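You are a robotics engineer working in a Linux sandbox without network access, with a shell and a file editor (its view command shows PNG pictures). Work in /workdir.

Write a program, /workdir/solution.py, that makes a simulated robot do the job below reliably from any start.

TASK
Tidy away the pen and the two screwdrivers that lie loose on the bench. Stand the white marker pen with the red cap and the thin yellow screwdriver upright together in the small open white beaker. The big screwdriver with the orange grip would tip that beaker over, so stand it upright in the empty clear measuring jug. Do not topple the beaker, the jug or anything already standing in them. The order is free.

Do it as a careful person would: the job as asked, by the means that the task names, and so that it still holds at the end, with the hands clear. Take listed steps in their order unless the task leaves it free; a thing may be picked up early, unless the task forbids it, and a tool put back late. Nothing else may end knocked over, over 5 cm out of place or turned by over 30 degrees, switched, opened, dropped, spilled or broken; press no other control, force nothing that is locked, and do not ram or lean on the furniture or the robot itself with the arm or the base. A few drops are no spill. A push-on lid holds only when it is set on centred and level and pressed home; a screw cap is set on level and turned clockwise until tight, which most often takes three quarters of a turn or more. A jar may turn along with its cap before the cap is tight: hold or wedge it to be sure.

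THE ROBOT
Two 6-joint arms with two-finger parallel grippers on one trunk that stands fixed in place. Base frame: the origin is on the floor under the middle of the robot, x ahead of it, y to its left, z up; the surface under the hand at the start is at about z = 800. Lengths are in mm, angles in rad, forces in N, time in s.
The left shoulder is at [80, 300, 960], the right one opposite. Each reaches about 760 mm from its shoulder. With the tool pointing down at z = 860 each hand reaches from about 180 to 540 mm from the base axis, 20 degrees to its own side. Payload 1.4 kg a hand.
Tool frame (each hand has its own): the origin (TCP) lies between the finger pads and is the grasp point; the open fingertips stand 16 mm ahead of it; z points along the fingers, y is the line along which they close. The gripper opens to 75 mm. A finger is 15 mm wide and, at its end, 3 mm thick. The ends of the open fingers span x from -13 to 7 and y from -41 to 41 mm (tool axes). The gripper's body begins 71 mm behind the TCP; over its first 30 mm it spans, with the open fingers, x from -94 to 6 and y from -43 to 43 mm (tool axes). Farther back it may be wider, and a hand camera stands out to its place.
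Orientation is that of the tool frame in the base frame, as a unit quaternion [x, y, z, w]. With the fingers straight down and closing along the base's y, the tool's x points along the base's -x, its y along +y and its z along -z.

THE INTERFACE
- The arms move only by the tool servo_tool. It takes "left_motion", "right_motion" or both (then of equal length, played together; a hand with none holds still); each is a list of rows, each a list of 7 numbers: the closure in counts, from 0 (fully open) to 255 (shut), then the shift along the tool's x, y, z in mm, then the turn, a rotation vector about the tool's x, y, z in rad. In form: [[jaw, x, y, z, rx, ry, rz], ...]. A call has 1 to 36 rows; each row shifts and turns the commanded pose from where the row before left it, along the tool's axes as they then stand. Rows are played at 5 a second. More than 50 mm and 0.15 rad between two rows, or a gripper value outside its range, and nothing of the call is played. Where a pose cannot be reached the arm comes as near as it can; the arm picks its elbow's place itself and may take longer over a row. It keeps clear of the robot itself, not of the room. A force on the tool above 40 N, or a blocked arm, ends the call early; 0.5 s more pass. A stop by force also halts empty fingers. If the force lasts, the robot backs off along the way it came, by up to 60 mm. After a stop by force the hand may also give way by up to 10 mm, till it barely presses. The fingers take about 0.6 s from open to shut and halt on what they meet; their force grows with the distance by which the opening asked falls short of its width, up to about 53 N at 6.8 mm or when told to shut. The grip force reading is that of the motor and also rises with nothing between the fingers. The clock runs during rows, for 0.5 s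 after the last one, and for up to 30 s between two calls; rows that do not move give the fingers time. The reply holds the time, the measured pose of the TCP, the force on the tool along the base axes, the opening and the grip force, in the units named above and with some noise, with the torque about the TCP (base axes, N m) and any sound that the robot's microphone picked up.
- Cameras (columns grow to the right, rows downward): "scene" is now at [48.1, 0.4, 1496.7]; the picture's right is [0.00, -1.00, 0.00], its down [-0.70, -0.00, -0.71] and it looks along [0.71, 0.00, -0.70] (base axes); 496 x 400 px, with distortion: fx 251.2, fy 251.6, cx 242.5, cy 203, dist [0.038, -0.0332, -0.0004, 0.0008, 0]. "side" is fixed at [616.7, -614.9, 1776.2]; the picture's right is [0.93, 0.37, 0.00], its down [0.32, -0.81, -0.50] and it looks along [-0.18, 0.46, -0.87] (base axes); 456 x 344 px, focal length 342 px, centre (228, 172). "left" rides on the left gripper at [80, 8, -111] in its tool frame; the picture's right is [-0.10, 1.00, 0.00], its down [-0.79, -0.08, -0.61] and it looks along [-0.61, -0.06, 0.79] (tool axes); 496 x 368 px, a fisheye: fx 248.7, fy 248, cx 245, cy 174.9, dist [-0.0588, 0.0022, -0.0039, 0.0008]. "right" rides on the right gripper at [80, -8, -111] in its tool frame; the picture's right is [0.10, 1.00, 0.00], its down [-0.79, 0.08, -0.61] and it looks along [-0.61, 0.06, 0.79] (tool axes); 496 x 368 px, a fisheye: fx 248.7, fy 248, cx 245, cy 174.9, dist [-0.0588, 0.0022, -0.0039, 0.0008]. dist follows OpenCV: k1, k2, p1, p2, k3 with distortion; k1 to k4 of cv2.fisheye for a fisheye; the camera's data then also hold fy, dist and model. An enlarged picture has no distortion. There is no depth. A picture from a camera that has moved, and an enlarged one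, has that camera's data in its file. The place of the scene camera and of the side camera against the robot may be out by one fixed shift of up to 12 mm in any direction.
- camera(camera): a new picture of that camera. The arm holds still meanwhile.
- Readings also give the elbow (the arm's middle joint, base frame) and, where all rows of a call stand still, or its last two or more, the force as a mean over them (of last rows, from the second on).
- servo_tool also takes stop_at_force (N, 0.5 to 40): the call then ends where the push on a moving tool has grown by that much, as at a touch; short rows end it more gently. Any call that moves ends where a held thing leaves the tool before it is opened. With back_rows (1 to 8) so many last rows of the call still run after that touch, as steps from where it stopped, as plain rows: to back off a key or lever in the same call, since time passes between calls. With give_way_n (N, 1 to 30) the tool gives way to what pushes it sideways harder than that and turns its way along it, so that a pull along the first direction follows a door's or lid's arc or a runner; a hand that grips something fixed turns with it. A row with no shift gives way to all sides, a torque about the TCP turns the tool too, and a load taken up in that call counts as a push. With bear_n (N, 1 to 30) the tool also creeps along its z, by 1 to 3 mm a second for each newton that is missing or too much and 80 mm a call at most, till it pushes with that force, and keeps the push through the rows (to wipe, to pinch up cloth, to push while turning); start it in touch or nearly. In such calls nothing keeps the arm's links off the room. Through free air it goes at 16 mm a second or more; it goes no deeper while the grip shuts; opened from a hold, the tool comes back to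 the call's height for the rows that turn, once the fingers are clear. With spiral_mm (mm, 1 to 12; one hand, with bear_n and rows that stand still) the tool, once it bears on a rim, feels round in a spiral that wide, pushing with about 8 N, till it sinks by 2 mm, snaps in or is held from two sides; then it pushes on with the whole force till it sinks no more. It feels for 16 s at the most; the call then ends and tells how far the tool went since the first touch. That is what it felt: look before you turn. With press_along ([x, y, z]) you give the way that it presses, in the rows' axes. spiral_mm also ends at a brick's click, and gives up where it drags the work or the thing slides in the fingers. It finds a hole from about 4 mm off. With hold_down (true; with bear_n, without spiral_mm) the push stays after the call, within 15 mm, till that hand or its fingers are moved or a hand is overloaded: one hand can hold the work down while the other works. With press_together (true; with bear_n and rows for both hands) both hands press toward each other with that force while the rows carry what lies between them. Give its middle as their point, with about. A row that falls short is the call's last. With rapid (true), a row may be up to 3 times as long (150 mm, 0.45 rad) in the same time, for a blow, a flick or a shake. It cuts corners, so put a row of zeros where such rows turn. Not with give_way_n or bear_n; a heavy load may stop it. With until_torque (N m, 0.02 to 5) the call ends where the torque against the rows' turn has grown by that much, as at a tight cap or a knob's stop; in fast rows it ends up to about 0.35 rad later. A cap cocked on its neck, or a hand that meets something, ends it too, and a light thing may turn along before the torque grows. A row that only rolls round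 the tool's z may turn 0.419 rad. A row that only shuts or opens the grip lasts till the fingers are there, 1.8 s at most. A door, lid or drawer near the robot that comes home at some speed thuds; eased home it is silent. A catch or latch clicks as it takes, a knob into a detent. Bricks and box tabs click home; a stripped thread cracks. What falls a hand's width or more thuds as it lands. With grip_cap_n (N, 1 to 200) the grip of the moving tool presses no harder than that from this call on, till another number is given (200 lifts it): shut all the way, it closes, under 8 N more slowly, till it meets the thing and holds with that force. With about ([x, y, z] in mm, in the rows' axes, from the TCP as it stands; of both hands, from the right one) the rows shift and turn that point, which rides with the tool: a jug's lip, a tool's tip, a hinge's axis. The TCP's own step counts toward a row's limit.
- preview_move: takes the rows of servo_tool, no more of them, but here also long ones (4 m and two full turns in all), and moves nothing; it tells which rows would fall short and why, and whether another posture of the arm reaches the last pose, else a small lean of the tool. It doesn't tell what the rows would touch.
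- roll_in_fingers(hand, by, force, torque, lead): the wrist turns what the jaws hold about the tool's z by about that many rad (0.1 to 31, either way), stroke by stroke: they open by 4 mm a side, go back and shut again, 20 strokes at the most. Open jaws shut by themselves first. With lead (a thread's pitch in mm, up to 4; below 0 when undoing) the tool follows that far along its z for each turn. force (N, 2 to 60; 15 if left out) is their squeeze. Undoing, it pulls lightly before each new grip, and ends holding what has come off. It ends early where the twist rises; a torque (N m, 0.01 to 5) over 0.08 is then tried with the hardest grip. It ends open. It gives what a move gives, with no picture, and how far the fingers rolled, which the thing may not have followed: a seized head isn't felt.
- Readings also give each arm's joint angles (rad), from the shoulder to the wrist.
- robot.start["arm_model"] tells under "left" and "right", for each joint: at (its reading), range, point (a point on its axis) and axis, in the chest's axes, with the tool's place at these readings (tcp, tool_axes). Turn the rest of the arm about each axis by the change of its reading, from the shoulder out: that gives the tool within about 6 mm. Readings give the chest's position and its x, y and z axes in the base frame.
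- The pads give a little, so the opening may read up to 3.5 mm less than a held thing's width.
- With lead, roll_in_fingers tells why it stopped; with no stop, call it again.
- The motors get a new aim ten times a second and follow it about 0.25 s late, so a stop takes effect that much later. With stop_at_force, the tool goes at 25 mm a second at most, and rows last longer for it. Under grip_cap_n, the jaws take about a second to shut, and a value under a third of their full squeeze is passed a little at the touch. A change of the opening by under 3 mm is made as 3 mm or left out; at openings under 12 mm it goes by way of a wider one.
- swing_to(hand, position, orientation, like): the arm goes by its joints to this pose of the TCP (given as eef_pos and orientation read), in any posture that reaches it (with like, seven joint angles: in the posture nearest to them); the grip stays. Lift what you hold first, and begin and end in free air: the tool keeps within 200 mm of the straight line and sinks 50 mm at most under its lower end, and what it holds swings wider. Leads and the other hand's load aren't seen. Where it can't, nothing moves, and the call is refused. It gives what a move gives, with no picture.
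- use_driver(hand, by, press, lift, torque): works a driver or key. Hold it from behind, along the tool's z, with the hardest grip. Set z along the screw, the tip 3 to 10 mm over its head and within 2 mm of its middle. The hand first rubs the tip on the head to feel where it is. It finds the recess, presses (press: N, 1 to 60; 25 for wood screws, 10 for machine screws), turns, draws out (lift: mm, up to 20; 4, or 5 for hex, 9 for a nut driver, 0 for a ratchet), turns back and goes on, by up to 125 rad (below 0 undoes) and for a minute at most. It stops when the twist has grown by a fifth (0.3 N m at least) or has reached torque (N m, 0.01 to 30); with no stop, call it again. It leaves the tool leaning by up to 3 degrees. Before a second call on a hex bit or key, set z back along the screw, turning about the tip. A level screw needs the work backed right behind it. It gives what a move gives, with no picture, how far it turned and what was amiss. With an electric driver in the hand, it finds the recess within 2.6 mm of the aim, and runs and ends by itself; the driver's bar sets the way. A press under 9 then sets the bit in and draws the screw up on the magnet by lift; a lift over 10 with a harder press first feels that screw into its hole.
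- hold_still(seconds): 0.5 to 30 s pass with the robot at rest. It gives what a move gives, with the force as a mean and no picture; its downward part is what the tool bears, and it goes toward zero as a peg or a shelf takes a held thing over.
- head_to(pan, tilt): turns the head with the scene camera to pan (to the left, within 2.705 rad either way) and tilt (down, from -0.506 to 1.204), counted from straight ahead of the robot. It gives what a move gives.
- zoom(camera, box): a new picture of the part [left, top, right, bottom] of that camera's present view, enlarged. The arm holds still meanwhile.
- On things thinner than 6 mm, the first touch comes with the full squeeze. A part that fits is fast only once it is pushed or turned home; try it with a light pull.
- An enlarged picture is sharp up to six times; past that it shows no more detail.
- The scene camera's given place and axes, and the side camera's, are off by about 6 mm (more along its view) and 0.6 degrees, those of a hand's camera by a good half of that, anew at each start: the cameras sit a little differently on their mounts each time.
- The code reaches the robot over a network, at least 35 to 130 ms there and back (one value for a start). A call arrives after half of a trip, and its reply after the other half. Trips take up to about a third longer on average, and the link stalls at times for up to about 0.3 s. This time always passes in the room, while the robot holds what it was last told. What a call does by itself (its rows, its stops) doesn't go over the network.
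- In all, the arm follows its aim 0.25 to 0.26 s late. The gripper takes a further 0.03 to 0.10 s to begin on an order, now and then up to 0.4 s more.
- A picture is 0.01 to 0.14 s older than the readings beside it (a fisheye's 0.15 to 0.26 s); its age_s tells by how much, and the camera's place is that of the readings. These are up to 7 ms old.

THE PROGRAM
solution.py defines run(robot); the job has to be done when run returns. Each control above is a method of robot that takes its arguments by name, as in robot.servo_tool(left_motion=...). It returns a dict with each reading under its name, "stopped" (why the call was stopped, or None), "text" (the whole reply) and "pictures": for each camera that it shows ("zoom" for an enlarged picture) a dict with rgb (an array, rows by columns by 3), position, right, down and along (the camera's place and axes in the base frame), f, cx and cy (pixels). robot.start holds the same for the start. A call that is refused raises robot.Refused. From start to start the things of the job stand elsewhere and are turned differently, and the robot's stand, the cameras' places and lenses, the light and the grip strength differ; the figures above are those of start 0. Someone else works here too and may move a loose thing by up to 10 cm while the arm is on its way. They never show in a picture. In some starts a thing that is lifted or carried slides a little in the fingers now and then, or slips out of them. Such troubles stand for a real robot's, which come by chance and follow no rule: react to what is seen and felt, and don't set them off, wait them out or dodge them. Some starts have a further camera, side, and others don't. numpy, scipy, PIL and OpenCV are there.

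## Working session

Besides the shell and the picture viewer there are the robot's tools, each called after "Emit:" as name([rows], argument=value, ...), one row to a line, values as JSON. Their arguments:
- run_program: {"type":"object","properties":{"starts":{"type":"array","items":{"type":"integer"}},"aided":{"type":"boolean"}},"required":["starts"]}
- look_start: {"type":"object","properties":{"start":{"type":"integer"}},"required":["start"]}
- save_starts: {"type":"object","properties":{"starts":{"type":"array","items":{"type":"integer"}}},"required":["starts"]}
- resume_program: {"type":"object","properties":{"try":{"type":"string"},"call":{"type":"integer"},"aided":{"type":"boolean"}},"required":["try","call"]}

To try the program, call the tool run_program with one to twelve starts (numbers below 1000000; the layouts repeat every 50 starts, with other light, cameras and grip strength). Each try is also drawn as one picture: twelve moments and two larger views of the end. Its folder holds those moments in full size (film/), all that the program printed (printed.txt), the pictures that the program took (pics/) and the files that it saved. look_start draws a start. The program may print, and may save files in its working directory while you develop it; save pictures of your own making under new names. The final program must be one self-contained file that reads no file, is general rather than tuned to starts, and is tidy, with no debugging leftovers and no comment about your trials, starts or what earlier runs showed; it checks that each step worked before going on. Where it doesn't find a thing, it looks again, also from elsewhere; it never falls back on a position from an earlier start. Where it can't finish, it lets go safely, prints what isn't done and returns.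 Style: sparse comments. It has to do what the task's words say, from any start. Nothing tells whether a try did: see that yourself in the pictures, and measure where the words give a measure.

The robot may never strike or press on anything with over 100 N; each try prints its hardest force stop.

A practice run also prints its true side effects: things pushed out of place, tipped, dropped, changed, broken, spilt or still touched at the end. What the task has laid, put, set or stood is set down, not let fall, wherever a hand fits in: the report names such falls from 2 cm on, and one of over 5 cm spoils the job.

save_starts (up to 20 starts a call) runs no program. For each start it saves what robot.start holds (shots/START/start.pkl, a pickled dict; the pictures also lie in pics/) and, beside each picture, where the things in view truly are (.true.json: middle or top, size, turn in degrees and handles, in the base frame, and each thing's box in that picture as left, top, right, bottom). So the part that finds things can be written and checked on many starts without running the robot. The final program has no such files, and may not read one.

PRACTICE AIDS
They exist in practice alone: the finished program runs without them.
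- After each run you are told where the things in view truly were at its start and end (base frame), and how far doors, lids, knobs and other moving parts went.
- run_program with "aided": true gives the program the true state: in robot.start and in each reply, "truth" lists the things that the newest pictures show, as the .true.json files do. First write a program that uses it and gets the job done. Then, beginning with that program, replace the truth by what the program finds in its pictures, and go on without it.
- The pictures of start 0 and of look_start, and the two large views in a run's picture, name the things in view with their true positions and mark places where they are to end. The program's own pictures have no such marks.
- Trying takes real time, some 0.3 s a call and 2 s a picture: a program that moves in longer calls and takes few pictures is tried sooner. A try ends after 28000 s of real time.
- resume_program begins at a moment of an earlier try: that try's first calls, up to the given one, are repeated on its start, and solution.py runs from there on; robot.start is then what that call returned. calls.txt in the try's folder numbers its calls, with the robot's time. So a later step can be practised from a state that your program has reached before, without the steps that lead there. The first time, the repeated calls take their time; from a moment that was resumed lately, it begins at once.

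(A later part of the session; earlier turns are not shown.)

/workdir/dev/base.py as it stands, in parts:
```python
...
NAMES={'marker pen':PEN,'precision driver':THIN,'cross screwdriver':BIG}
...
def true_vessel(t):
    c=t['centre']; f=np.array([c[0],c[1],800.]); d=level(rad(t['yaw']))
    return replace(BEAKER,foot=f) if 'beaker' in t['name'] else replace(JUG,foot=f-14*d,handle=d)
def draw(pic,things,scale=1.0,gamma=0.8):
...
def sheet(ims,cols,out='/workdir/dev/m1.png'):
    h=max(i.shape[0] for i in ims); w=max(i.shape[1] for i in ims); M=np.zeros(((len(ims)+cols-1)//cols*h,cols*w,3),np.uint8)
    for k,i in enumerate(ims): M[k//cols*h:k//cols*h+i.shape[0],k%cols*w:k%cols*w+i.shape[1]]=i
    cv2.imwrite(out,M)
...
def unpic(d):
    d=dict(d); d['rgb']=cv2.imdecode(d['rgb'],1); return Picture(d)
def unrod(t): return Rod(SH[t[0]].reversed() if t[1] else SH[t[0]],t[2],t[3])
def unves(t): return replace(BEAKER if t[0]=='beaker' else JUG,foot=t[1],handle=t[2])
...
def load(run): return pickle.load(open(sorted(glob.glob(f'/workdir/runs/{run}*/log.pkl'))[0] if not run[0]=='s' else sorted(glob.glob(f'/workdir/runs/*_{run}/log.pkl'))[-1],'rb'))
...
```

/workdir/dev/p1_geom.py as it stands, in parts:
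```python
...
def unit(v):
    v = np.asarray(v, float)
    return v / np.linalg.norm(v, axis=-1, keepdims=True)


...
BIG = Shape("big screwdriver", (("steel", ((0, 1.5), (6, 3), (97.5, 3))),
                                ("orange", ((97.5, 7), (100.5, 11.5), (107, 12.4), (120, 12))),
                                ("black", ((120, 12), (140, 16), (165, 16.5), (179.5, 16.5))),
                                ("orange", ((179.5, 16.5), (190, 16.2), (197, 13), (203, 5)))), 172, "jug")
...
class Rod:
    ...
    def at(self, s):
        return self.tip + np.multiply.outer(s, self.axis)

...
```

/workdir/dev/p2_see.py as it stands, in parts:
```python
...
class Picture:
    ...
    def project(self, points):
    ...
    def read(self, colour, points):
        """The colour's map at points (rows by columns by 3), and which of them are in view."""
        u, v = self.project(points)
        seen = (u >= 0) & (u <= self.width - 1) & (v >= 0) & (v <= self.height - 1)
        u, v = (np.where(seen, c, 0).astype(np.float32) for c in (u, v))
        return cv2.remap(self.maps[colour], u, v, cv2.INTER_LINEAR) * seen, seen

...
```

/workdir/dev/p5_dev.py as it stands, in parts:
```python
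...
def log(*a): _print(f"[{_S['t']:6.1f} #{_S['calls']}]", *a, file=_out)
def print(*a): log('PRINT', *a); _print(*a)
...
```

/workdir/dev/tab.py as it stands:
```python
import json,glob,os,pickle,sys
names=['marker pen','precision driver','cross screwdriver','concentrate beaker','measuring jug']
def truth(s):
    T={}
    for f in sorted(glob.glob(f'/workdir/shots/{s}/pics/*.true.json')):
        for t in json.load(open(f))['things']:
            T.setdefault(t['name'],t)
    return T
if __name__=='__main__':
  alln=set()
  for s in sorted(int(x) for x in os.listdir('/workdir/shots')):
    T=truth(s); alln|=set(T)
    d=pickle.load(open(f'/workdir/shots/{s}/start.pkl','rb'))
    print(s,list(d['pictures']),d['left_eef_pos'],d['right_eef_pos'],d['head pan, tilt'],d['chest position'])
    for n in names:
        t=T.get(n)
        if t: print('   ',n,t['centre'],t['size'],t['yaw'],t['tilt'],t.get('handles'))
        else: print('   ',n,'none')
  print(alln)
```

```bash
cd /workdir/dev; for d in ../runs/016*; do echo == $d; grep -E "centre_tip|SETBACK|CRASH" $d/out.txt | cut -c1-200; done; echo; grep -n "" ../runs/016_start7/out.txt | sed -n '/choose_grasp big/,$p' | cut -c1-220 | tail -50
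```

```text
== ../runs/016_start1
[ 297.7 #243]     centre_tip big screwdriver q 0.87 d [ 7. -1.  0.] dtip [ 7. -1.  0.] ang 5.0 c [ 498.7 -261.4  904.2] err [-10.3   5.6  -0.8] #83
[ 299.1 #245]     centre_tip big screwdriver q 0.80 d [ 4.3 -1.9  0. ] dtip [ 4.3 -1.9  0. ] ang 4.0 c [ 497.6 -263.1  903.9] err [-7.4  3.9 -1.1] #85
[ 300.2 #247]     centre_tip big screwdriver q 0.85 d [-1.   0.1  0. ] dtip [-1.   0.1  0. ] ang 5.7 c [ 490.4 -258.8  904.4] err [-10.6   6.2  -0.6] #87
[ 300.2 #247] centre_tip  (0.7s)
== ../runs/016_start4
[  66.8 #36] pick SETBACK the marker pen is not between the fingers
[ 487.4 #373]     centre_tip big screwdriver q 0.79 d [ 17.2 -11.5   0. ] dtip [ 17.2 -11.5   0. ] ang 6.2 c [ 430.1 -133.9  904.8] err [-0.9  1.1 -0.2] #110
[ 489.2 #375]     centre_tip big screwdriver q 0.82 d [ 7.  -0.6  0. ] dtip [ 7.  -0.6  0. ] ang 7.0 c [ 418.9 -122.2  904.9] err [-2.1  1.8 -0.1] #112
[ 490.6 #377]     centre_tip big screwdriver q 0.80 d [-1.  1.  0.] dtip [-1.  1.  0.] ang 6.9 c [ 410.4 -120.5  904.9] err [-2.6  1.5 -0.1] #114
[ 490.6 #377] centre_tip  (0.7s)
== ../runs/016_start5
[  48.4 #35] pick SETBACK the left arm was held up: stopped in row 6 (left hand): the held thing left the tool; the commanded pose is now the measured one
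[ 408.9 #294]     centre_tip big screwdriver q 0.87 d [11.2 -1.1  0. ] dtip [11.2 -1.1  0. ] ang 5.2 c [ 443.4 -221.   902.9] err [-4.6 -1.  -1.1] #104
[ 410.3 #296]     centre_tip big screwdriver q 0.84 d [4.4 0.5 0. ] dtip [4.4 0.5 0. ] ang 5.9 c [ 435.  -218.6  903.1] err [-5.  -1.6 -0.9] #106
[ 411.5 #298]     centre_tip big screwdriver q 0.86 d [0.1 0.2 0. ] dtip [0.1 0.2 0. ] ang 5.8 c [ 430.7 -219.   903.1] err [-4.3 -1.  -0.9] #108
[ 411.5 #298] centre_tip  (0.7s)
== ../runs/016_start6
[ 273.2 #236]     centre_tip big screwdriver q 0.81 d [-0.4  4.7  0. ] dtip [-0.4  4.7  0. ] ang 0.2 c [ 455.9 -110.9  902.5] err [ 0.9  6.1 -1.5] #80
[ 274.3 #238]     centre_tip big screwdriver q 0.81 d [-0.1  4.6  0. ] dtip [-0.1  4.6  0. ] ang 0.1 c [ 455.4 -111.1  902.6] err [ 1.4  6.9 -1.4] #82
[ 275.4 #240]     centre_tip big screwdriver q 0.79 d [-0.5  1.9  0. ] dtip [-0.5  1.9  0. ] ang 0.5 c [ 454.6 -114.   902.8] err [ 0.6  7.  -1.2] #84
[ 275.4 #240] centre_tip  (0.6s)
== ../runs/016_start7
[ 306.7 #234] pick SETBACK the right arm was held up: stopped in row 6 (right hand): the held thing left the tool; the commanded pose is now the measured one
[ 387.0 #302]     centre_tip big screwdriver q 0.79 d [ 8.8 -1.   0. ] dtip [ 8.8 -1.   0. ] ang 4.5 c [ 544.4 -154.6  904.4] err [-1.6  3.4 -1.6] #104
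[ 388.4 #304]     centre_tip big screwdriver q 0.79 d [ 6.2 -0.3  0. ] dtip [ 6.2 -0.3  0. ] ang 6.7 c [ 538.1 -153.3  905.1] err [-5.9  4.7 -0.9] #106
[ 389.5 #306]     centre_tip big screwdriver q 0.79 d [-0.5  0.7  0. ] dtip [-0.5  0.7  0. ] ang 4.9 c [ 534.5 -153.2  904.5] err [-2.5  3.8 -1.5] #108
[ 389.5 #306] centre_tip  (0.7s)
== ../runs/016_start8
[ 321.3 #276]     centre_tip big screwdriver q 0.81 d [18.1  5.5  0. ] dtip [18.1  5.5  0. ] ang 3.8 c [ 561.4 -138.   903.2] err [ 8.4  1.  -2.8] #96
[ 323.0 #278]     centre_tip big screwdriver q 0.84 d [13.2 -1.   0. ] dtip [13.2 -1.   0. ] ang 6.6 c [ 548.6 -142.7  904.2] err [ 9.6 -0.7 -0.8] #98
[ 324.6 #280]     centre_tip big screwdriver q 0.83 d [ 0.1 -3.3  0. ] dtip [ 0.1 -3.3  0. ] ang 8.4 c [ 525.8 -143.   904.9] err [ 5.8  1.  -0.1] #100
[ 324.6 #280] centre_tip  (0.6s)

134:[ 319.6 #243]     fit_standing marker pen q 0.93 d [-5.1 -4.7  0. ] dtip [-5.1 -4.7  0. ] ang 6.8 c [423.  -63.5 869.9] err [ 0.   6.5 -2.1] #82
135:[ 319.6 #243]     fit_standing marker pen q 0.94 d [-7.3 -2.7  0. ] dtip [-7.3 -2.7  0. ] ang 7.8 c [422.8 -63.6 869.9] err [-0.2  6.4 -2.1] #83
136:[ 319.6 #244]     fit_standing thin screwdriver q 0.75 d [ 0.2 -5.7  0. ] dtip [ 0.2 -5.7  0. ] ang 9.8 c [446.1 -60.6 863.3] err [4.1 5.4 0.3] #84
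137:[ 319.6 #244]     fit_standing thin screwdriver q 0.75 d [1.2 7.  0. ] dtip [1.2 7.  0. ] ang 19.4 c [446.  -61.  863.8] err [4.  5.  0.8] #85
138:[ 319.6 #245]     find_lying big screwdriver q 0.73 d [-0.5 -0.7  0. ] dtip [-0.5 -0.7  0. ] ang 0.0 c [ 441.4 -469.1  816.5] err [-3.6  6.9  1.5] #86
139:[ 319.6 #245]     find_lying big screwdriver q 0.28 d [1.4 5.3 0. ] dtip [3.8 5.5 0. ] ang 1.1 c [ 424.9 -284.6  816.5] err [-20.1 191.4   1.5] #87
140:[ 319.6 #245] survey left ['big screwdriver'] shift [-2.   6.7  0. ] (2.9s)
141:[ 319.6 #245] choose_grasp big screwdriver right turned=False slant 19 cost 0.00 later 0.23 lay None (1.3s)
142:[ 335.0 #250]     come_over big screwdriver q 0.76 d [2.1 0.  0. ] dtip [6.7 0.6 0. ] ang 2.2 c [ 444.2 -469.   816.5] err [-0.8  7.   1.5] #89
143:[ 336.8 #251] come_over  (2.2s)
144:[ 343.1 #258] descend height 0.2 off [-0.  -0.4  0.2] lag [ -1.2   0.  -11. ] (0.0s)
145:[ 343.9 #260]     pick big screwdriver q 0.80 d [-0.5 -0.3  0. ] dtip [ 0.4 -0.1  0. ] ang 0.4 c [ 443.9 -469.3  816.8] err [-1.1  6.7  1.8] #90
146:[ 345.8 #261] set_opening 0 -> width 32.3 (0.0s)
147:[ 348.4 #264]     see_in_hand big screwdriver q 0.74 d [-3.1 -1.2  0.1] dtip [ 5.9  0.4 -0.1] ang 3.1 c [ 438.4 -469.8  852.5] err [-1.6  5.2  2.5] #91
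148:[ 348.4 #264] pick pinch 172.5 at [0.  3.3 0.6] axis [-0.94, 0.05, -0.33] w 32.3 (0.4s)
149:[ 361.0 #269]     see_in_hand big screwdriver q 0.68 d [ 0.1 -0.8 -0.4] dtip [-0.  -0.1 -0.2] ang 0.3 c [ 522.1 -171.4 1077.2] err [3.1 0.6 9.2] #92
150:[ 361.0 #270]     check_vessel jug q 0.58 d [ 0.5 -0.1  0. ] at [ 535.9 -142.7  800. ] err [2.8 5.2] #93
151:[ 361.0 #270]     see_over_vessel big screwdriver q 0.54 d [13.9 -2.   0. ] dtip [12.7  8.1  2.1] ang 3.4 c [ 535.6 -169.2 1070. ] err [16.6  2.8  2. ] #94
152:[ 366.9 #277]     see_in_hand big screwdriver q 0.68 d [0.  0.2 0.3] dtip [-0.   0.3  0.3] ang 0.0 c [ 545.9 -158.9 1069.4] err [ 2.9  1.1 10.4] #95
153:[ 366.9 #278]     check_vessel jug q 0.62 d [-0.2 -0.4  0. ] at [ 521.7 -141.2  800. ] err [-11.3   6.7] #96
154:[ 366.9 #278]     see_over_vessel big screwdriver q 0.55 d [0.7 1.  0. ] dtip [-12.4  15.5   5.6] ang 6.8 c [ 541.3 -152.  1063.8] err [-1.7  8.   4.8] #97
155:[ 371.1 #283]     see_in_hand big screwdriver q 0.64 d [ 0.1 -0.6 -0.1] dtip [-0.1  0.6 -0. ] ang 0.4 c [ 551.  -161.8 1066.1] err [ 2.   1.2 11.1] #98
156:[ 371.1 #284]     check_vessel jug q 0.61 d [-0.1  0.4  0. ] at [ 520.9 -141.8  800. ] err [-12.1   6.2] #99
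157:[ 371.1 #284]     see_over_vessel big screwdriver q 0.53 d [-0.8  1.4  0. ] dtip [-7.6 11.   2.1] ang 4.0 c [ 547.4 -156.4 1059. ] err [-1.6  6.6  3. ] #100
158:[ 371.1 #284] aim_at_vessel pinch 172.5 droop 8.0 cost 0.19 spot [-2.2  1.2  5. ] axis [0.24, -0.14, 0.96] way [0.02, -0.01, 1.0] z [0.85, 0.26, -0.46] shift [-15.6   6.    0. ] (2.0s)
159:[ 378.9 #291] descend height 64.2 off [ 0.2 -0.2 64.2] lag [1.2 1.5 7.6] (0.0s)
160:[ 378.9 #292]     check_vessel jug q 0.61 d [-0.2  0.   0. ] at [ 521.5 -143.2  800. ] err [-11.5   4.8] #101
161:[ 386.0 #299] descend height 5.3 off [2.4 0.4 5.3] lag [ 0.   1.3 -5.2] (0.0s)
162:[ 386.0 #300]     check_vessel jug q 0.62 d [-0.4  0.2  0. ] at [ 521.1 -142.9  800. ] err [-12.   5.] #102
163:[ 387.0 #302]     check_vessel jug q 0.61 d [ 0.  -0.2  0. ] at [ 521.1 -143.1  800. ] err [-11.9   4.9] #103
164:[ 387.0 #302]     centre_tip big screwdriver q 0.79 d [ 8.8 -1.   0. ] dtip [ 8.8 -1.   0. ] ang 4.5 c [ 544.4 -154.6  904.4] err [-1.6  3.4 -1.6] #104
165:[ 388.4 #304]     check_vessel jug q 0.62 d [ 0.1 -0.1  0. ] at [ 521.2 -143.2  800. ] err [-11.8   4.7] #105
166:[ 388.4 #304]     centre_tip big screwdriver q 0.79 d [ 6.2 -0.3  0. ] dtip [ 6.2 -0.3  0. ] ang 6.7 c [ 538.1 -153.3  905.1] err [-5.9  4.7 -0.9] #106
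167:[ 389.5 #306]     check_vessel jug q 0.62 d [-0.2  0.2  0. ] at [ 521.1 -143.1  800. ] err [-11.9   4.9] #107
168:[ 389.5 #306]     centre_tip big screwdriver q 0.79 d [-0.5  0.7  0. ] dtip [-0.5  0.7  0. ] ang 4.9 c [ 534.5 -153.2  904.5] err [-2.5  3.8 -1.5] #108
169:[ 389.5 #306] centre_tip  (0.7s)
170:[ 389.5 #306] lower_in  (1.0s)
171:[ 391.9 #307] set_opening 73 -> width 73.3 (0.0s)
172:[ 391.9 #307] stand  (3.0s)
173:[ 400.8 #309] withdraw right parked True (0.1s)
174:[ 400.8 #312]     find_vessel beaker q 0.84 d [-0.9 -0.2  0. ] at [417.2 -52.4 800. ] err [-13.8   7.6] #109
175:[ 400.8 #313]     find_vessel jug q 0.60 d [-0.   0.3  0. ] at [ 521.2 -143.2  800. ] err [-11.8   4.8] #110
176:[ 400.8 #314]     fit_standing marker pen q 0.94 d [-6.2 -5.2  0. ] dtip [-6.2 -5.2  0. ] ang 6.4 c [408.9 -64.3 869.9] err [-14.1   5.7  -2.1] #111
177:[ 400.8 #314]     fit_standing marker pen q 0.94 d [-7.  -3.5  0. ] dtip [-7.  -3.5  0. ] ang 7.3 c [409.1 -64.5 869.9] err [-13.9   5.5  -2.1] #112
178:[ 400.8 #315]     fit_standing thin screwdriver q 0.75 d [-0.7 -5.8  0. ] dtip [-0.7 -5.8  0. ] ang 10.1 c [432.2 -61.3 863.2] err [-9.8  4.7  0.2] #113
179:[ 400.8 #315]     fit_standing thin screwdriver q 0.75 d [0.2 7.4 0. ] dtip [0.2 7.4 0. ] ang 20.2 c [432.3 -61.6 863.5] err [-9.7  4.4  0.5] #114
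180:[ 400.8 #316]     fit_standing big screwdriver q 0.48 d [-24.5  20.6   0. ] dtip [-24.5  20.6   0. ] ang 11.4 c [ 533.3 -147.   895.2] err [-4.7  1.   1.2] #115
181:[ 400.8 #316]     fit_standing big screwdriver q 0.53 d [-35.2  26.1   0. ] dtip [-35.2  26.1   0. ] ang 37.9 c [ 539.9 -148.5  885.1] err [ 1.9 -0.5 -8.9] #116
182:[ 400.8 #316] survey left [] shift [-15.6   6.    0. ] (2.4s)
183:[ 400.8 #316] PRINT Done: the pen and the thin screwdriver stand in the beaker, the big screwdriver in the jug.
```

```bash
cd /workdir/dev; cat base.py; cat > t13.py <<'EOF'
exec(open('/workdir/dev/base.py').read())
import glob
for d in sorted(glob.glob('/workdir/runs/01[26]_*')):
    L=pickle.load(open(d+'/log.pkl','rb')); print(d[-12:])
    jug=None
    for i,e in enumerate(L):
        if 'vessel' in e and e['vessel'][0]=='jug': jug=e
        if 'fit' in e and e['fit'][0]=='big screwdriver' and e['tag'] in('see_over_vessel','centre_tip','come_over','pick'):
            r=unrod(e['fit']); t=e['truth']['cross screwdriver']; c=np.array(t['centre']); h=np.array(t['handles'][0]); ax=unit(h-c)
            je=unves(jug['vessel']).foot-true_vessel(jug['truth']['measuring jug']).foot
            if e['tag'] in('come_over','pick'): je=0*je
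            print(f"  {i:3d} {e['tag']:16s} q {e['q']:.2f} true ax {np.round(ax,2).tolist()} |h-c| {np.linalg.norm(h-c):.0f} fit ax {np.round(r.axis,2).tolist()} mid err {r.at(102)-c-je} along {(r.at(102)-c-je)@r.axis:.1f} tip err {r.tip-(c-102*ax)-je}")
EOF
python t13.py
```

```text
import sys,time,pickle,glob; sys.path.insert(0,'/workdir/dev')
from tab import truth
for f in ('p1_geom','p2_see','p3_plan'): exec(compile(open(f'/workdir/dev/{f}.py').read(),f,'exec'))
NAMES={'marker pen':PEN,'precision driver':THIN,'cross screwdriver':BIG}
np.set_printoptions(precision=1,suppress=True,linewidth=170)
def true_rod(t):
    sh=NAMES[t['name']]; y,e=rad(t['yaw']),rad(t['tilt']); d=level(y)*np.cos(e)
    d=d+np.sin(e)*UP*(1 if sh is PEN else -1); ax=d if sh is PEN else -d
    return Rod(sh,np.array(t['centre'])-ax*sh.length/2,ax)
def true_vessel(t):
    c=t['centre']; f=np.array([c[0],c[1],800.]); d=level(rad(t['yaw']))
    return replace(BEAKER,foot=f) if 'beaker' in t['name'] else replace(JUG,foot=f-14*d,handle=d)
def draw(pic,things,scale=1.0,gamma=0.8):
    im=cv2.resize((255*(pic.data['rgb'][...,::-1]/255.)**gamma).astype(np.uint8),None,fx=scale,fy=scale,interpolation=cv2.INTER_CUBIC)
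    def line(P,col=(0,255,0)):
        u,v=pic.project(np.array(P)); 
        cv2.polylines(im,[np.rint(((np.c_[u,v].clip(-3e3,3e3)+.5)*scale-.5)*8).astype(np.int32)],False,col,1,cv2.LINE_AA,3)
    for t in things:
        if isinstance(t,Rod):
            n=unit(np.cross(t.axis,t.tip-pic.eye)); m=np.cross(n,t.axis); o=t.shape.outline
            for sg in(-1,1): line(t.at(o[:,0])+sg*o[:,1:]*n)
            a=np.linspace(0,6.3,20)[:,None]
            for c,pts in t.shape.sections:
                for s,r in (pts[0],pts[-1]): line(t.at(s)+r*(np.cos(a)*n+np.sin(a)*m),(255,255,0))
        else:
            c=level(np.linspace(0,6.3,40)); line(t.foot+t.foot_radius*c); line(t.rim+t.rim_radius*c)
            if t.handle is not None: line([t.foot+r*t.handle+h*UP for r,h in((60,130),(93,130),(93,35))])
    return im
def sheet(ims,cols,out='/workdir/dev/m1.png'):
    h=max(i.shape[0] for i in ims); w=max(i.shape[1] for i in ims); M=np.zeros(((len(ims)+cols-1)//cols*h,cols*w,3),np.uint8)
    for k,i in enumerate(ims): M[k//cols*h:k//cols*h+i.shape[0],k%cols*w:k%cols*w+i.shape[1]]=i
    cv2.imwrite(out,M)
SH={s.name:s for s in SHAPES}
def unpic(d):
    d=dict(d); d['rgb']=cv2.imdecode(d['rgb'],1); return Picture(d)
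def unrod(t): return Rod(SH[t[0]].reversed() if t[1] else SH[t[0]],t[2],t[3])
def unves(t): return replace(BEAKER if t[0]=='beaker' else JUG,foot=t[1],handle=t[2])
class FakeArm:
    def __init__(s,h): s.hand=h; s.q=PARKED; s.width=75
    def balls(s): return arm_balls(s.hand,s.q,s.width)
def world_from(e):
    w=World({h:FakeArm(h) for h in SIDE}); pics=[unpic(p) for p in e['pics']]
    for t in e['things']:
        if len(t)==4: w.rods[t[0]]=unrod(t)
        else: w.vessels[t[0]]=unves(t)
    w.bench=BenchMap(pics,[*w.rods.values(),*w.vessels.values()]); w.eye=pics[0].eye; return w
def load(run): return pickle.load(open(sorted(glob.glob(f'/workdir/runs/{run}*/log.pkl'))[0] if not run[0]=='s' else sorted(glob.glob(f'/workdir/runs/*_{run}/log.pkl'))[-1],'rb'))
def show(L,idx,cols=4,scale=0.8,out='/workdir/dev/m1.png'):
    ims=[]
    for i in idx:
        e=L[i]
        if e['tag']=='map': ims+=[draw(unpic(p),[unrod(t) if len(t)==4 else unves(t) for t in e['things']],scale) for p in e['pics']]; continue
        im=draw(unpic(e['pic']),[unrod(e['fit']) if 'fit' in e else unves(e['vessel'])],scale)
        cv2.putText(im,f"{i} {e['tag']} {e['q']:.2f}",(4,14),0,0.45,(0,255,255),1); ims.append(im)
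    sheet(ims,cols,out)
s/012_start0
   74 come_over        q 0.72 true ax [-0.16, -0.99, 0.0] |h-c| 57 fit ax [-0.14, -0.99, 0.0] mid err [-6.3 -3.6  1.5] along 4.5 tip err [-8.1 -3.4  1.5]
   75 come_over        q 0.73 true ax [-0.16, -0.99, 0.0] |h-c| 57 fit ax [-0.15, -0.99, 0.0] mid err [-5.7 -3.1  1.5] along 3.9 tip err [-6.9 -2.9  1.5]
   76 pick             q 0.77 true ax [-0.16, -0.99, 0.0] |h-c| 57 fit ax [-0.14, -0.99, 0.0] mid err [-5.3 -3.3  3.2] along 4.0 tip err [-7.3 -3.   3.2]
   80 see_over_vessel  q 0.49 true ax [0.23, -0.14, 0.96] |h-c| 56 fit ax [0.27, -0.17, 0.95] mid err [15.1 -3.5  0.4] along 5.1 tip err [11.4 -0.3  1.9]
   83 see_over_vessel  q 0.60 true ax [0.23, 0.0, 0.97] |h-c| 57 fit ax [0.33, -0.1, 0.94] mid err [11.8  1.7  1.9] along 5.6 tip err [ 1.2 11.8  5.5]
   86 see_over_vessel  q 0.60 true ax [0.16, 0.07, 0.98] |h-c| 56 fit ax [0.24, -0.01, 0.97] mid err [16.6  1.6 -0.4] along 3.4 tip err [ 9.  10.2  0.8]
   89 see_over_vessel  q 0.57 true ax [0.19, 0.09, 0.98] |h-c| 57 fit ax [0.27, 0.0, 0.96] mid err [13.3  1.   0. ] along 3.6 tip err [5.5 9.4 1.5]
s/012_start2
   71 come_over        q 0.71 true ax [-0.9, -0.43, 0.0] |h-c| 56 fit ax [-0.93, -0.37, 0.0] mid err [-10.2 -19.5   1.5] along 16.7 tip err [ -7.6 -25.4   1.5]
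   72 come_over        q 0.75 true ax [-0.9, -0.43, 0.0] |h-c| 56 fit ax [0.93, 0.36, 0.0] mid err [ 0.4 -9.8  1.5] along -3.1 tip err [-187.2  -89.5    1.5]
   73 come_over        q 0.75 true ax [-0.9, -0.43, 0.0] |h-c| 56 fit ax [0.93, 0.36, 0.0] mid err [-0.1 -8.7  1.5] along -3.2 tip err [-187.5  -88.8    1.5]
   74 pick             q 0.67 true ax [-0.9, -0.43, 0.0] |h-c| 56 fit ax [0.93, 0.36, 0.0] mid err [-2.5 -8.7  1.6] along -5.5 tip err [-189.9  -89.     1.6]
   86 come_over        q 0.79 true ax [0.02, -1.0, 0.0] |h-c| 56 fit ax [-0.02, -1.0, 0.0] mid err [  4.6 -17.    1.5] along 16.9 tip err [  8.1 -17.    1.5]
   87 come_over        q 0.77 true ax [0.02, -1.0, 0.0] |h-c| 56 fit ax [-0.02, -1.0, 0.0] mid err [  4.6 -20.1   1.5] along 19.9 tip err [  8.8 -20.1   1.5]
   88 pick             q 0.81 true ax [0.02, -1.0, 0.0] |h-c| 56 fit ax [-0.02, -1.0, 0.0] mid err [  3.6 -18.5   1.1] along 18.4 tip err [  7.4 -18.5   1.1]
   92 see_over_vessel  q 0.65 true ax [0.23, -0.18, 0.96] |h-c| 56 fit ax [0.21, -0.22, 0.95] mid err [5.5 1.  9.4] along 9.9 tip err [7.5 5.7 9.9]
   95 see_over_vessel  q 0.55 true ax [0.3, 0.05, 0.95] |h-c| 57 fit ax [0.3, 0.0, 0.95] mid err [5.2 5.  8.8] along 9.9 tip err [5.1 9.9 8.6]
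/012_start21
   64 come_over        q 0.69 true ax [-0.88, 0.48, 0.0] |h-c| 57 fit ax [0.82, -0.57, 0.0] mid err [-1.5 -0.8  1.5] along -0.8 tip err [-174.7  106.3    1.5]
   65 come_over        q 0.73 true ax [-0.88, 0.48, 0.0] |h-c| 57 fit ax [0.83, -0.56, 0.0] mid err [-1.5 -0.5  1.5] along -0.9 tip err [-175.8  104.9    1.5]
   66 pick             q 0.65 true ax [-0.88, 0.48, 0.0] |h-c| 57 fit ax [0.83, -0.56, 0.0] mid err [ 0.4 -3.5  2.5] along 2.3 tip err [-174.1  101.8    2.5]
   78 come_over        q 0.64 true ax [-0.05, 1.0, 0.0] |h-c| 56 fit ax [0.02, 1.0, 0.0] mid err [-6.4 11.6  1.5] along 11.5 tip err [-13.7  11.5   1.5]
   79 come_over        q 0.68 true ax [-0.05, 1.0, 0.0] |h-c| 56 fit ax [0.02, 1.0, 0.0] mid err [-7.4 10.8  1.5] along 10.7 tip err [-15.4  10.7   1.5]
   80 pick             q 0.73 true ax [-0.05, 1.0, 0.0] |h-c| 56 fit ax [0.02, 1.0, 0.0] mid err [-7.9  8.5 -2.7] along 8.3 tip err [-15.7   8.3  -2.7]
   84 see_over_vessel  q 0.47 true ax [0.14, -0.09, 0.99] |h-c| 57 fit ax [0.22, -0.17, 0.96] mid err [17.9 -5.5  0.5] along 5.3 tip err [10.2  3.1  3.1]
   87 see_over_vessel  q 0.52 true ax [0.12, -0.14, 0.98] |h-c| 56 fit ax [0.15, -0.18, 0.97] mid err [18.6 -8.5 -2. ] along 2.4 tip err [15.7 -4.7 -1. ]
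   90 see_over_vessel  q 0.49 true ax [0.11, -0.2, 0.98] |h-c| 56 fit ax [0.18, -0.25, 0.95] mid err [ 19.5 -10.1  -1.3] along 4.7 tip err [12.5 -4.2  1.1]
s/012_start3
   83 come_over        q 0.73 true ax [0.43, -0.9, 0.0] |h-c| 56 fit ax [0.43, -0.9, 0.0] mid err [ 3.5 -8.8  1.5] along 9.5 tip err [ 3.  -9.1  1.5]
   84 come_over        q 0.73 true ax [0.43, -0.9, 0.0] |h-c| 56 fit ax [0.43, -0.9, 0.0] mid err [ 2.9 -9.6  1.5] along 9.9 tip err [ 2.9 -9.6  1.5]
   85 pick             q 0.77 true ax [0.43, -0.9, 0.0] |h-c| 56 fit ax [0.43, -0.9, 0.0] mid err [ 1.9 -9.6  2.1] along 9.4 tip err [ 1.7 -9.6  2.1]
   89 see_over_vessel  q 0.60 true ax [0.28, -0.02, 0.96] |h-c| 56 fit ax [0.38, -0.09, 0.92] mid err [ 4.6 -0.9 10.2] along 11.2 tip err [-5.7  6.9 14.3]
   92 see_over_vessel  q 0.71 true ax [0.04, -0.19, 0.98] |h-c| 57 fit ax [0.12, -0.29, 0.95] mid err [ 9.4 -1.3 10. ] along 11.0 tip err [ 1.2  8.3 13. ]
   95 see_over_vessel  q 0.65 true ax [0.07, -0.14, 0.99] |h-c| 57 fit ax [0.04, -0.21, 0.98] mid err [12.  -4.6  9.5] along 10.7 tip err [15.2  2.9 10.6]
   98 see_over_vessel  q 0.66 true ax [0.16, -0.16, 0.97] |h-c| 56 fit ax [0.15, -0.25, 0.96] mid err [ 9.1 -3.1  9. ] along 10.7 tip err [10.3  5.7 10.7]
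s/012_start5
   60 come_over        q 0.76 true ax [-0.86, 0.52, 0.0] |h-c| 56 fit ax [0.84, -0.54, 0.0] mid err [-7.2  0.7  1.5] along -6.4 tip err [-180.1  108.8    1.5]
   61 pick             q 0.68 true ax [-0.86, 0.52, 0.0] |h-c| 56 fit ax [0.84, -0.54, 0.0] mid err [-5.3  0.8  1.8] along -4.9 tip err [-178.4  108.8    1.8]
   73 come_over        q 0.75 true ax [-0.57, -0.82, 0.0] |h-c| 56 fit ax [-0.55, -0.83, 0.0] mid err [-7.9 -0.6  1.5] along 4.9 tip err [-9.6  0.6  1.5]
   74 pick             q 0.81 true ax [-0.57, -0.82, 0.0] |h-c| 56 fit ax [-0.55, -0.83, 0.0] mid err [-6.3 -1.3  0.9] along 4.6 tip err [-8.1 -0.1  0.9]
   78 see_over_vessel  q 0.53 true ax [0.12, -0.18, 0.98] |h-c| 56 fit ax [0.12, -0.19, 0.97] mid err [0.2 2.4 8.9] along 8.2 tip err [0.1 3.6 9.1]
   81 see_over_vessel  q 0.59 true ax [0.13, -0.23, 0.96] |h-c| 56 fit ax [0.14, -0.24, 0.96] mid err [1.7 2.2 8.1] along 7.5 tip err [0.6 3.2 8.5]
s/016_start1
   53 come_over        q 0.71 true ax [-0.99, -0.14, 0.0] |h-c| 57 fit ax [0.99, 0.17, 0.0] mid err [-8.2 -4.8  1.5] along -8.9 tip err [-209.7  -36.3    1.5]
   54 come_over        q 0.68 true ax [-0.99, -0.14, 0.0] |h-c| 57 fit ax [0.99, 0.17, 0.0] mid err [-8.3 -4.9  1.5] along -9.0 tip err [-209.8  -36.6    1.5]
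   55 pick             q 0.56 true ax [-0.99, -0.14, 0.0] |h-c| 57 fit ax [0.99, 0.17, 0.0] mid err [-8.5 -5.7  2.7] along -9.3 tip err [-210.   -37.2    2.7]
   67 come_over        q 0.75 true ax [-0.69, -0.72, 0.0] |h-c| 57 fit ax [-0.68, -0.74, 0.0] mid err [-6.6  0.7  1.5] along 4.0 tip err [-7.8  1.8  1.5]
   68 come_over        q 0.72 true ax [-0.69, -0.72, 0.0] |h-c| 57 fit ax [-0.67, -0.74, 0.0] mid err [-6.1  1.5  1.5] along 3.0 tip err [-7.7  3.   1.5]
   69 pick             q 0.76 true ax [-0.69, -0.72, 0.0] |h-c| 57 fit ax [-0.67, -0.74, 0.0] mid err [-8.3  0.6  6.6] along 5.1 tip err [-10.2   2.4   6.6]
   73 see_over_vessel  q 0.46 true ax [0.05, -0.32, 0.95] |h-c| 57 fit ax [0.05, -0.36, 0.93] mid err [ 14.2 -10.3   1.4] along 5.6 tip err [14.7 -6.2  2.8]
   76 see_over_vessel  q 0.49 true ax [0.14, -0.23, 0.96] |h-c| 56 fit ax [0.17, -0.3, 0.94] mid err [11.9 -5.4  4. ] along 7.4 tip err [8.7 1.7 6.5]
   79 see_over_vessel  q 0.45 true ax [0.11, -0.14, 0.98] |h-c| 56 fit ax [0.13, -0.23, 0.96] mid err [11.6 -4.8  3.5] along 6.1 tip err [8.9 4.  5.6]
   83 centre_tip       q 0.87 true ax [0.05, -0.14, 0.99] |h-c| 57 fit ax [0.06, -0.21, 0.98] mid err [ 5.1 -3.1 -0.3] along 0.6 tip err [4.7 3.4 0.8]
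   85 centre_tip       q 0.80 true ax [0.05, -0.14, 0.99] |h-c| 57 fit ax [0.07, -0.21, 0.97] mid err [ 7.6 -5.1 -0.7] along 1.0 tip err [5.5 2.4 0.8]
   87 centre_tip       q 0.85 true ax [0.05, -0.14, 0.99] |h-c| 57 fit ax [0.05, -0.2, 0.98] mid err [ 6.1 -1.5 -0.1] along 0.5 tip err [6.5 4.  0.8]
s/016_start4
   77 come_over        q 0.78 true ax [0.77, -0.64, 0.0] |h-c| 56 fit ax [0.77, -0.64, 0.0] mid err [ 1.7 -2.   1.5] along 2.6 tip err [ 1.6 -2.1  1.5]
   78 come_over        q 0.78 true ax [0.77, -0.64, 0.0] |h-c| 56 fit ax [0.76, -0.64, 0.0] mid err [ 1.8 -2.1  1.5] along 2.7 tip err [ 2.  -1.8  1.5]
   79 pick             q 0.78 true ax [0.77, -0.64, 0.0] |h-c| 56 fit ax [0.76, -0.65, 0.0] mid err [ 2.9 -2.5  1.9] along 3.9 tip err [ 3.4 -1.9  1.9]
   91 come_over        q 0.77 true ax [-0.54, -0.84, 0.0] |h-c| 57 fit ax [-0.55, -0.84, 0.0] mid err [-6.1 -2.1  1.5] along 5.1 tip err [-5.7 -2.3  1.5]
   92 come_over        q 0.76 true ax [-0.54, -0.84, 0.0] |h-c| 57 fit ax [-0.54, -0.84, 0.0] mid err [-6.3 -2.1  1.5] along 5.1 tip err [-7.  -1.6  1.5]
   93 pick             q 0.80 true ax [-0.54, -0.84, 0.0] |h-c| 57 fit ax [-0.54, -0.84, 0.0] mid err [-5.2 -2.9  0.6] along 5.3 tip err [-5.1 -3.   0.6]
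   97 see_over_vessel  q 0.57 true ax [0.19, -0.14, 0.97] |h-c| 57 fit ax [0.17, -0.18, 0.97] mid err [14.7 -3.6 -4. ] along -0.7 tip err [17.4  0.3 -3.8]
  100 see_over_vessel  q 0.52 true ax [0.21, -0.21, 0.95] |h-c| 57 fit ax [0.27, -0.26, 0.93] mid err [ 8.7 -3.3 -0.3] along 2.9 tip err [3.  1.1 2.3]
  103 see_over_vessel  q 0.52 true ax [0.07, -0.2, 0.98] |h-c| 56 fit ax [0.09, -0.23, 0.97] mid err [10.9 -3.8 -1.5] along 0.4 tip err [ 9.3 -0.8 -0.7]
  106 see_over_vessel  q 0.51 true ax [0.11, -0.21, 0.97] |h-c| 57 fit ax [0.17, -0.26, 0.95] mid err [ 9.8 -3.6 -1.2] along 1.4 tip err [3.5 0.8 0.8]
  110 centre_tip       q 0.79 true ax [0.07, -0.16, 0.98] |h-c| 57 fit ax [0.05, -0.18, 0.98] mid err [ 8.  -3.3  0.3] along 1.3 tip err [ 9.8 -1.6  0.5]
  112 centre_tip       q 0.82 true ax [0.07, -0.16, 0.98] |h-c| 57 fit ax [0.04, -0.17, 0.98] mid err [ 7.2 -3.1  0.4] along 1.2 tip err [10.5 -1.9  0.5]
  114 centre_tip       q 0.80 true ax [0.07, -0.16, 0.98] |h-c| 57 fit ax [0.04, -0.17, 0.98] mid err [ 6.8 -3.4  0.4] along 1.2 tip err [10.1 -2.   0.5]
s/016_start5
   78 come_over        q 0.77 true ax [-0.86, 0.52, 0.0] |h-c| 56 fit ax [0.84, -0.55, 0.0] mid err [-7.6  0.4  1.5] along -6.6 tip err [-180.2  109.     1.5]
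   79 come_over        q 0.77 true ax [-0.86, 0.52, 0.0] |h-c| 56 fit ax [0.84, -0.54, 0.0] mid err [-7.3  0.5  1.5] along -6.4 tip err [-180.3  108.6    1.5]
   80 pick             q 0.70 true ax [-0.86, 0.52, 0.0] |h-c| 56 fit ax [0.84, -0.54, 0.0] mid err [-4.8  0.9  1.3] along -4.5 tip err [-178.   108.7    1.3]
   92 come_over        q 0.75 true ax [-0.59, -0.81, 0.0] |h-c| 56 fit ax [-0.58, -0.82, 0.0] mid err [-7.6 -0.5  1.5] along 4.8 tip err [-9.2  0.6  1.5]
   93 pick             q 0.82 true ax [-0.59, -0.81, 0.0] |h-c| 56 fit ax [-0.58, -0.82, 0.0] mid err [-6.3 -1.1  0.7] along 4.6 tip err [-7.7 -0.1  0.7]
   97 see_over_vessel  q 0.49 true ax [0.2, 0.2, 0.96] |h-c| 56 fit ax [0.25, 0.19, 0.95] mid err [ 7.7 -1.6 -1.3] along 0.4 tip err [ 2.4 -1.  -0.2]
  100 see_over_vessel  q 0.59 true ax [0.11, -0.23, 0.97] |h-c| 56 fit ax [0.13, -0.28, 0.95] mid err [11.1 -5.6 -3.4] along -0.2 tip err [ 8.4 -1.  -1.8]
  104 centre_tip       q 0.87 true ax [0.07, -0.23, 0.97] |h-c| 57 fit ax [0.05, -0.26, 0.96] mid err [ 6.3 -4.1 -0.6] along 0.8 tip err [ 8.5 -1.1  0. ]
  106 centre_tip       q 0.84 true ax [0.05, -0.25, 0.97] |h-c| 57 fit ax [0.04, -0.25, 0.97] mid err [ 5.8 -4.6 -0.4] along 1.0 tip err [ 7.5 -3.8 -0.3]
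  108 centre_tip       q 0.86 true ax [0.07, -0.23, 0.97] |h-c| 57 fit ax [0.04, -0.25, 0.97] mid err [ 6.4 -3.8 -0.4] along 0.8 tip err [ 9.9 -1.3  0. ]
s/016_start6
   67 come_over        q 0.73 true ax [0.21, 0.98, 0.0] |h-c| 56 fit ax [0.2, 0.98, 0.0] mid err [5.7 5.8 1.5] along 6.9 tip err [6.9 5.6 1.5]
   68 come_over        q 0.76 true ax [0.21, 0.98, 0.0] |h-c| 56 fit ax [0.2, 0.98, 0.0] mid err [5.9 5.8 1.5] along 6.8 tip err [7.7 5.4 1.5]
   69 pick             q 0.82 true ax [0.21, 0.98, 0.0] |h-c| 56 fit ax [0.19, 0.98, 0.0] mid err [5.7 5.2 0.7] along 6.2 tip err [7.6 4.8 0.7]
   73 see_over_vessel  q 0.62 true ax [0.3, -0.04, 0.95] |h-c| 57 fit ax [0.27, -0.12, 0.96] mid err [10.3 -0.3 -2. ] along 0.9 tip err [13.3  7.9 -2.2]
   76 see_over_vessel  q 0.61 true ax [0.28, 0.07, 0.96] |h-c| 57 fit ax [0.27, 0.01, 0.96] mid err [10.  -0.2 -2. ] along 0.7 tip err [11.2  6.  -2.6]
   80 centre_tip       q 0.81 true ax [0.25, 0.07, 0.97] |h-c| 57 fit ax [0.28, -0.0, 0.96] mid err [ 6.4  3.3 -1. ] along 0.8 tip err [ 3.1 10.6 -0.4]
   82 centre_tip       q 0.81 true ax [0.25, 0.09, 0.97] |h-c| 57 fit ax [0.27, 0.0, 0.96] mid err [ 6.8  3.8 -0.9] along 1.0 tip err [ 3.9 12.7 -0.5]
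   84 centre_tip       q 0.79 true ax [0.25, 0.07, 0.97] |h-c| 57 fit ax [0.27, -0.0, 0.96] mid err [ 6.   4.  -0.7] along 0.9 tip err [ 3.8 11.5 -0.4]
s/016_start7
   64 come_over        q 0.77 true ax [-0.98, -0.21, 0.0] |h-c| 56 fit ax [0.98, 0.22, 0.0] mid err [-7.2 -0.1  1.5] along -7.0 tip err [-206.4  -43.9    1.5]
   65 come_over        q 0.78 true ax [-0.98, -0.21, 0.0] |h-c| 56 fit ax [0.98, 0.22, 0.0] mid err [-7.5  0.2  1.5] along -7.2 tip err [-206.7  -43.7    1.5]
   66 pick             q 0.68 true ax [-0.98, -0.21, 0.0] |h-c| 56 fit ax [0.98, 0.22, 0.0] mid err [-7.5 -0.3  0.9] along -7.4 tip err [-206.6  -44.7    0.9]
   78 come_over        q 0.79 true ax [-0.07, 1.0, 0.0] |h-c| 56 fit ax [-0.09, 1.0, 0.0] mid err [-0.2  7.5  1.5] along 7.5 tip err [1.7 7.7 1.5]
   79 pick             q 0.82 true ax [-0.07, 1.0, 0.0] |h-c| 56 fit ax [-0.09, 1.0, 0.0] mid err [-1.1  5.9  1.8] along 6.0 tip err [1.3 6.1 1.8]
   89 come_over        q 0.76 true ax [-0.12, 0.99, 0.0] |h-c| 56 fit ax [-0.14, 0.99, 0.0] mid err [-0.9  7.5  1.5] along 7.5 tip err [0.9 7.7 1.5]
   90 pick             q 0.80 true ax [-0.12, 0.99, 0.0] |h-c| 56 fit ax [-0.15, 0.99, 0.0] mid err [-1.2  7.2  1.8] along 7.3 tip err [1.3 7.6 1.8]
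   94 see_over_vessel  q 0.54 true ax [0.26, -0.16, 0.95] |h-c| 57 fit ax [0.26, -0.19, 0.95] mid err [13.8 -2.5  2.5] along 6.4 tip err [14.2  1.1  3.1]
   97 see_over_vessel  q 0.55 true ax [0.26, -0.09, 0.96] |h-c| 57 fit ax [0.32, -0.16, 0.94] mid err [9.8 1.2 5.2] along 7.8 tip err [4.3 8.5 7.8]
  100 see_over_vessel  q 0.53 true ax [0.18, -0.07, 0.98] |h-c| 56 fit ax [0.21, -0.11, 0.97] mid err [10.6  0.3  3.5] along 5.5 tip err [7.7 4.5 4.4]
  104 centre_tip       q 0.79 true ax [0.16, -0.09, 0.98] |h-c| 57 fit ax [0.16, -0.12, 0.98] mid err [10.4 -1.5 -1.1] along 0.8 tip err [ 9.7  1.5 -0.7]
  106 centre_tip       q 0.79 true ax [0.14, -0.09, 0.99] |h-c| 57 fit ax [0.13, -0.11, 0.99] mid err [ 6.  -0.  -0.5] along 0.3 tip err [ 7.3  2.2 -0.4]
  108 centre_tip       q 0.79 true ax [0.14, -0.09, 0.99] |h-c| 57 fit ax [0.16, -0.12, 0.98] mid err [ 9.5 -1.2 -1. ] along 0.7 tip err [ 7.8  1.9 -0.4]
s/016_start8
   64 come_over        q 0.80 true ax [-0.63, 0.77, 0.0] |h-c| 57 fit ax [0.64, -0.77, 0.0] mid err [1.  6.1 1.5] along -4.1 tip err [-128.8  163.5    1.5]
   65 come_over        q 0.82 true ax [-0.63, 0.77, 0.0] |h-c| 57 fit ax [0.64, -0.77, 0.0] mid err [1.5 6.3 1.5] along -3.9 tip err [-128.4  163.6    1.5]
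   66 pick             q 0.66 true ax [-0.63, 0.77, 0.0] |h-c| 57 fit ax [0.64, -0.77, 0.0] mid err [-3.1  6.5  3.1] along -7.0 tip err [-132.9  163.9    3.1]
   78 come_over        q 0.77 true ax [0.0, 1.0, 0.0] |h-c| 56 fit ax [-0.01, 1.0, 0.0] mid err [ 5.7 10.   1.5] along 10.0 tip err [ 6.3 10.   1.5]
   79 pick             q 0.78 true ax [0.0, 1.0, 0.0] |h-c| 56 fit ax [-0.01, 1.0, 0.0] mid err [3.7 7.8 3. ] along 7.8 tip err [4.7 7.8 3. ]
   83 see_over_vessel  q 0.55 true ax [0.3, 0.11, 0.95] |h-c| 57 fit ax [0.22, 0.05, 0.97] mid err [3.8 4.8 8.6] along 9.5 tip err [12.  10.2  6. ]
   86 see_over_vessel  q 0.50 true ax [0.35, -0.09, 0.93] |h-c| 57 fit ax [0.28, -0.1, 0.95] mid err [-2.2  3.3 13.7] along 12.1 tip err [ 4.8  5.  11.5]
   89 see_over_vessel  q 0.52 true ax [0.3, -0.12, 0.95] |h-c| 57 fit ax [0.33, -0.16, 0.93] mid err [-8.1  5.  17. ] along 12.4 tip err [-11.1   9.2  18.7]
   92 see_over_vessel  q 0.47 true ax [0.21, -0.11, 0.97] |h-c| 57 fit ax [0.21, -0.15, 0.97] mid err [-6.9  4.6 16.9] along 14.2 tip err [-6.6  8.8 17.4]
   96 centre_tip       q 0.81 true ax [0.14, -0.12, 0.98] |h-c| 56 fit ax [0.18, -0.17, 0.97] mid err [ 5.1  0.2 -2.3] along -1.3 tip err [ 1.   5.3 -0.9]
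   98 centre_tip       q 0.84 true ax [0.12, -0.14, 0.98] |h-c| 57 fit ax [0.13, -0.17, 0.98] mid err [ 9.6 -1.6 -0.3] along 1.2 tip err [9.2 1.1 0.2]
  100 centre_tip       q 0.83 true ax [0.12, -0.12, 0.98] |h-c| 57 fit ax [0.09, -0.15, 0.98] mid err [5.9 0.2 0.4] along 1.0 tip err [8.8 2.6 0.4]
```

```bash
cd /workdir/dev; cat > t14.py <<'EOF'
exec(open('/workdir/dev/base.py').read())
import glob
for d in sorted(glob.glob('/workdir/runs/01[26]_*')):
    L=pickle.load(open(d+'/log.pkl','rb')); e=[e for e in L if e['tag']=='map'][0]; T=e['truth']; out=[]
    for t in e['things']:
        if len(t)==4:
            r=unrod(t); n={v.name:k for k,v in NAMES.items()}[t[0]]; out.append(f"{t[0][:4]} {(r.at(r.shape.length/2)-T[n]['centre'])[:2]} ax {np.round(r.axis[:2],2).tolist()}")
        else: out.append(f"{t[0][:4]} {(t[1]-true_vessel(T['measuring jug' if t[0]=='jug' else 'concentrate beaker']).foot)[:2]}")
    print(d[-8:],' | '.join(out))
print(T['cross screwdriver'], T['measuring jug'])
L=load('016_start7'); ims=[]
for i,j in((108,107),(100,99)):
    e=L[i]; t=e['truth']['cross screwdriver']; c=np.array(t['centre']); ax=unit(np.array(t['handles'][0])-c)
    v=unves(L[j]['vessel']); je=v.foot-true_vessel(e['truth']['measuring jug']).foot
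    pic=unpic(e['pic']); u,w=pic.project(c+je)
    for th in ([],[Rod(BIG,c+je-102*ax,ax),v],[unrod(e['fit'])]):
        im=draw(pic,th,2.5,0.7); y0=max(0,int(2.5*w)-230); ims.append(im[y0:y0+480,int(2.5*u)-190:int(2.5*u)+190])
sheet(ims,3)
EOF
python t14.py
```

```text
2_start0 mark [11.3 10.1] ax [-0.23, -0.97] | thin [11.6  7.7] ax [0.93, 0.36] | big  [ 5.8 -2.7] ax [-0.12, -0.99] | beak [14.4  7.4] | jug [6.4 1.1]
2_start2 mark [-3.9  1.7] ax [-0.86, -0.51] | thin [-5.2 -0.8] ax [-0.68, 0.73] | big  [ -9.5 -11.1] ax [-0.89, -0.46] | beak [-2.2 -1.8] | jug [-3.9 -6.6]
_start21 mark [ 5.3 14.3] ax [-0.99, -0.14] | thin [ 3.6 19.7] ax [-0.78, 0.63] | big  [-1.9  7.5] ax [-0.88, 0.47] | beak [ 8.5 13.3] | jug [2.6 8.9]
2_start3 mark [17.4 11.2] ax [0.31, -0.95] | thin [16.4 12.2] ax [0.97, 0.26] | big  [ 15.7 -17. ] ax [0.45, -0.89] | beak [20.1  2.5] | jug [13.3 -4. ]
2_start5 mark [-11.9   3.9] ax [0.58, -0.81] | thin [-11.9   5.4] ax [-0.99, 0.13] | big  [-14.    9.9] ax [-0.86, 0.51] | beak [-8.1  5.2] | jug [-9.1  5. ]
6_start1 mark [0.9 0.1] ax [-0.0, -1.0] | thin [-1.1  2.5] ax [0.1, 1.0] | big  [-11.1 -20.6] ax [-0.98, -0.18] | beak [ 3.  -7.9] | jug [  1.9 -16.8]
6_start4 mark [ 9.  -1.7] ax [-0.95, 0.3] | thin [11.8 -1.2] ax [-0.19, -0.98] | big  [ 21.6 -12.9] ax [0.76, -0.65] | beak [13.4 -2. ] | jug [13.5 -4.8]
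6_start5 mark [-13.1   4.5] ax [0.6, -0.8] | thin [-11.9   5.3] ax [-0.99, 0.13] | big  [-14.    9.9] ax [-0.86, 0.51] | beak [-8.1  5.6] | jug [-7.2  7.5]
6_start6 mark [7.9 4.9] ax [0.84, 0.54] | thin [8.4 4. ] ax [-1.0, -0.02] | big  [ 5.6 11.8] ax [0.26, 0.97] | beak [10.8  3.9] | jug [8.6 3.2]
6_start7 mark [-4.2  5.9] ax [-0.42, 0.91] | thin [-2.6  4. ] ax [-0.94, -0.34] | big  [-5.5 -4.9] ax [-0.97, -0.26] | beak [1.2 0.3] | jug [ 4.1 -1.2]
6_start8 mark [-4.9  8.3] ax [-0.16, 0.99] | thin [-0.6  8.3] ax [1.0, -0.09] | big  [-4.2 11.4] ax [-0.62, 0.78] | beak [1.5 9.6] | jug [1.3 8.3]
{'name': 'cross screwdriver', 'centre': [565.0, -334.0, 815.0], 'size': [204.0, 34.0, 31.0], 'yaw': -51.0, 'tilt': 0, 'foot_top_z': [800.0, 831.0], 'handles': [[529.0, -290.0, 815.0]]} {'name': 'measuring jug', 'centre': [530.0, -122.0, 872.0], 'size': [173.0, 120.0, 145.0], 'yaw': 8.0, 'tilt': 0, 'foot_top_z': [800.0, 945.0], 'handles': [[610.0, -111.0, 880.0]]}
```

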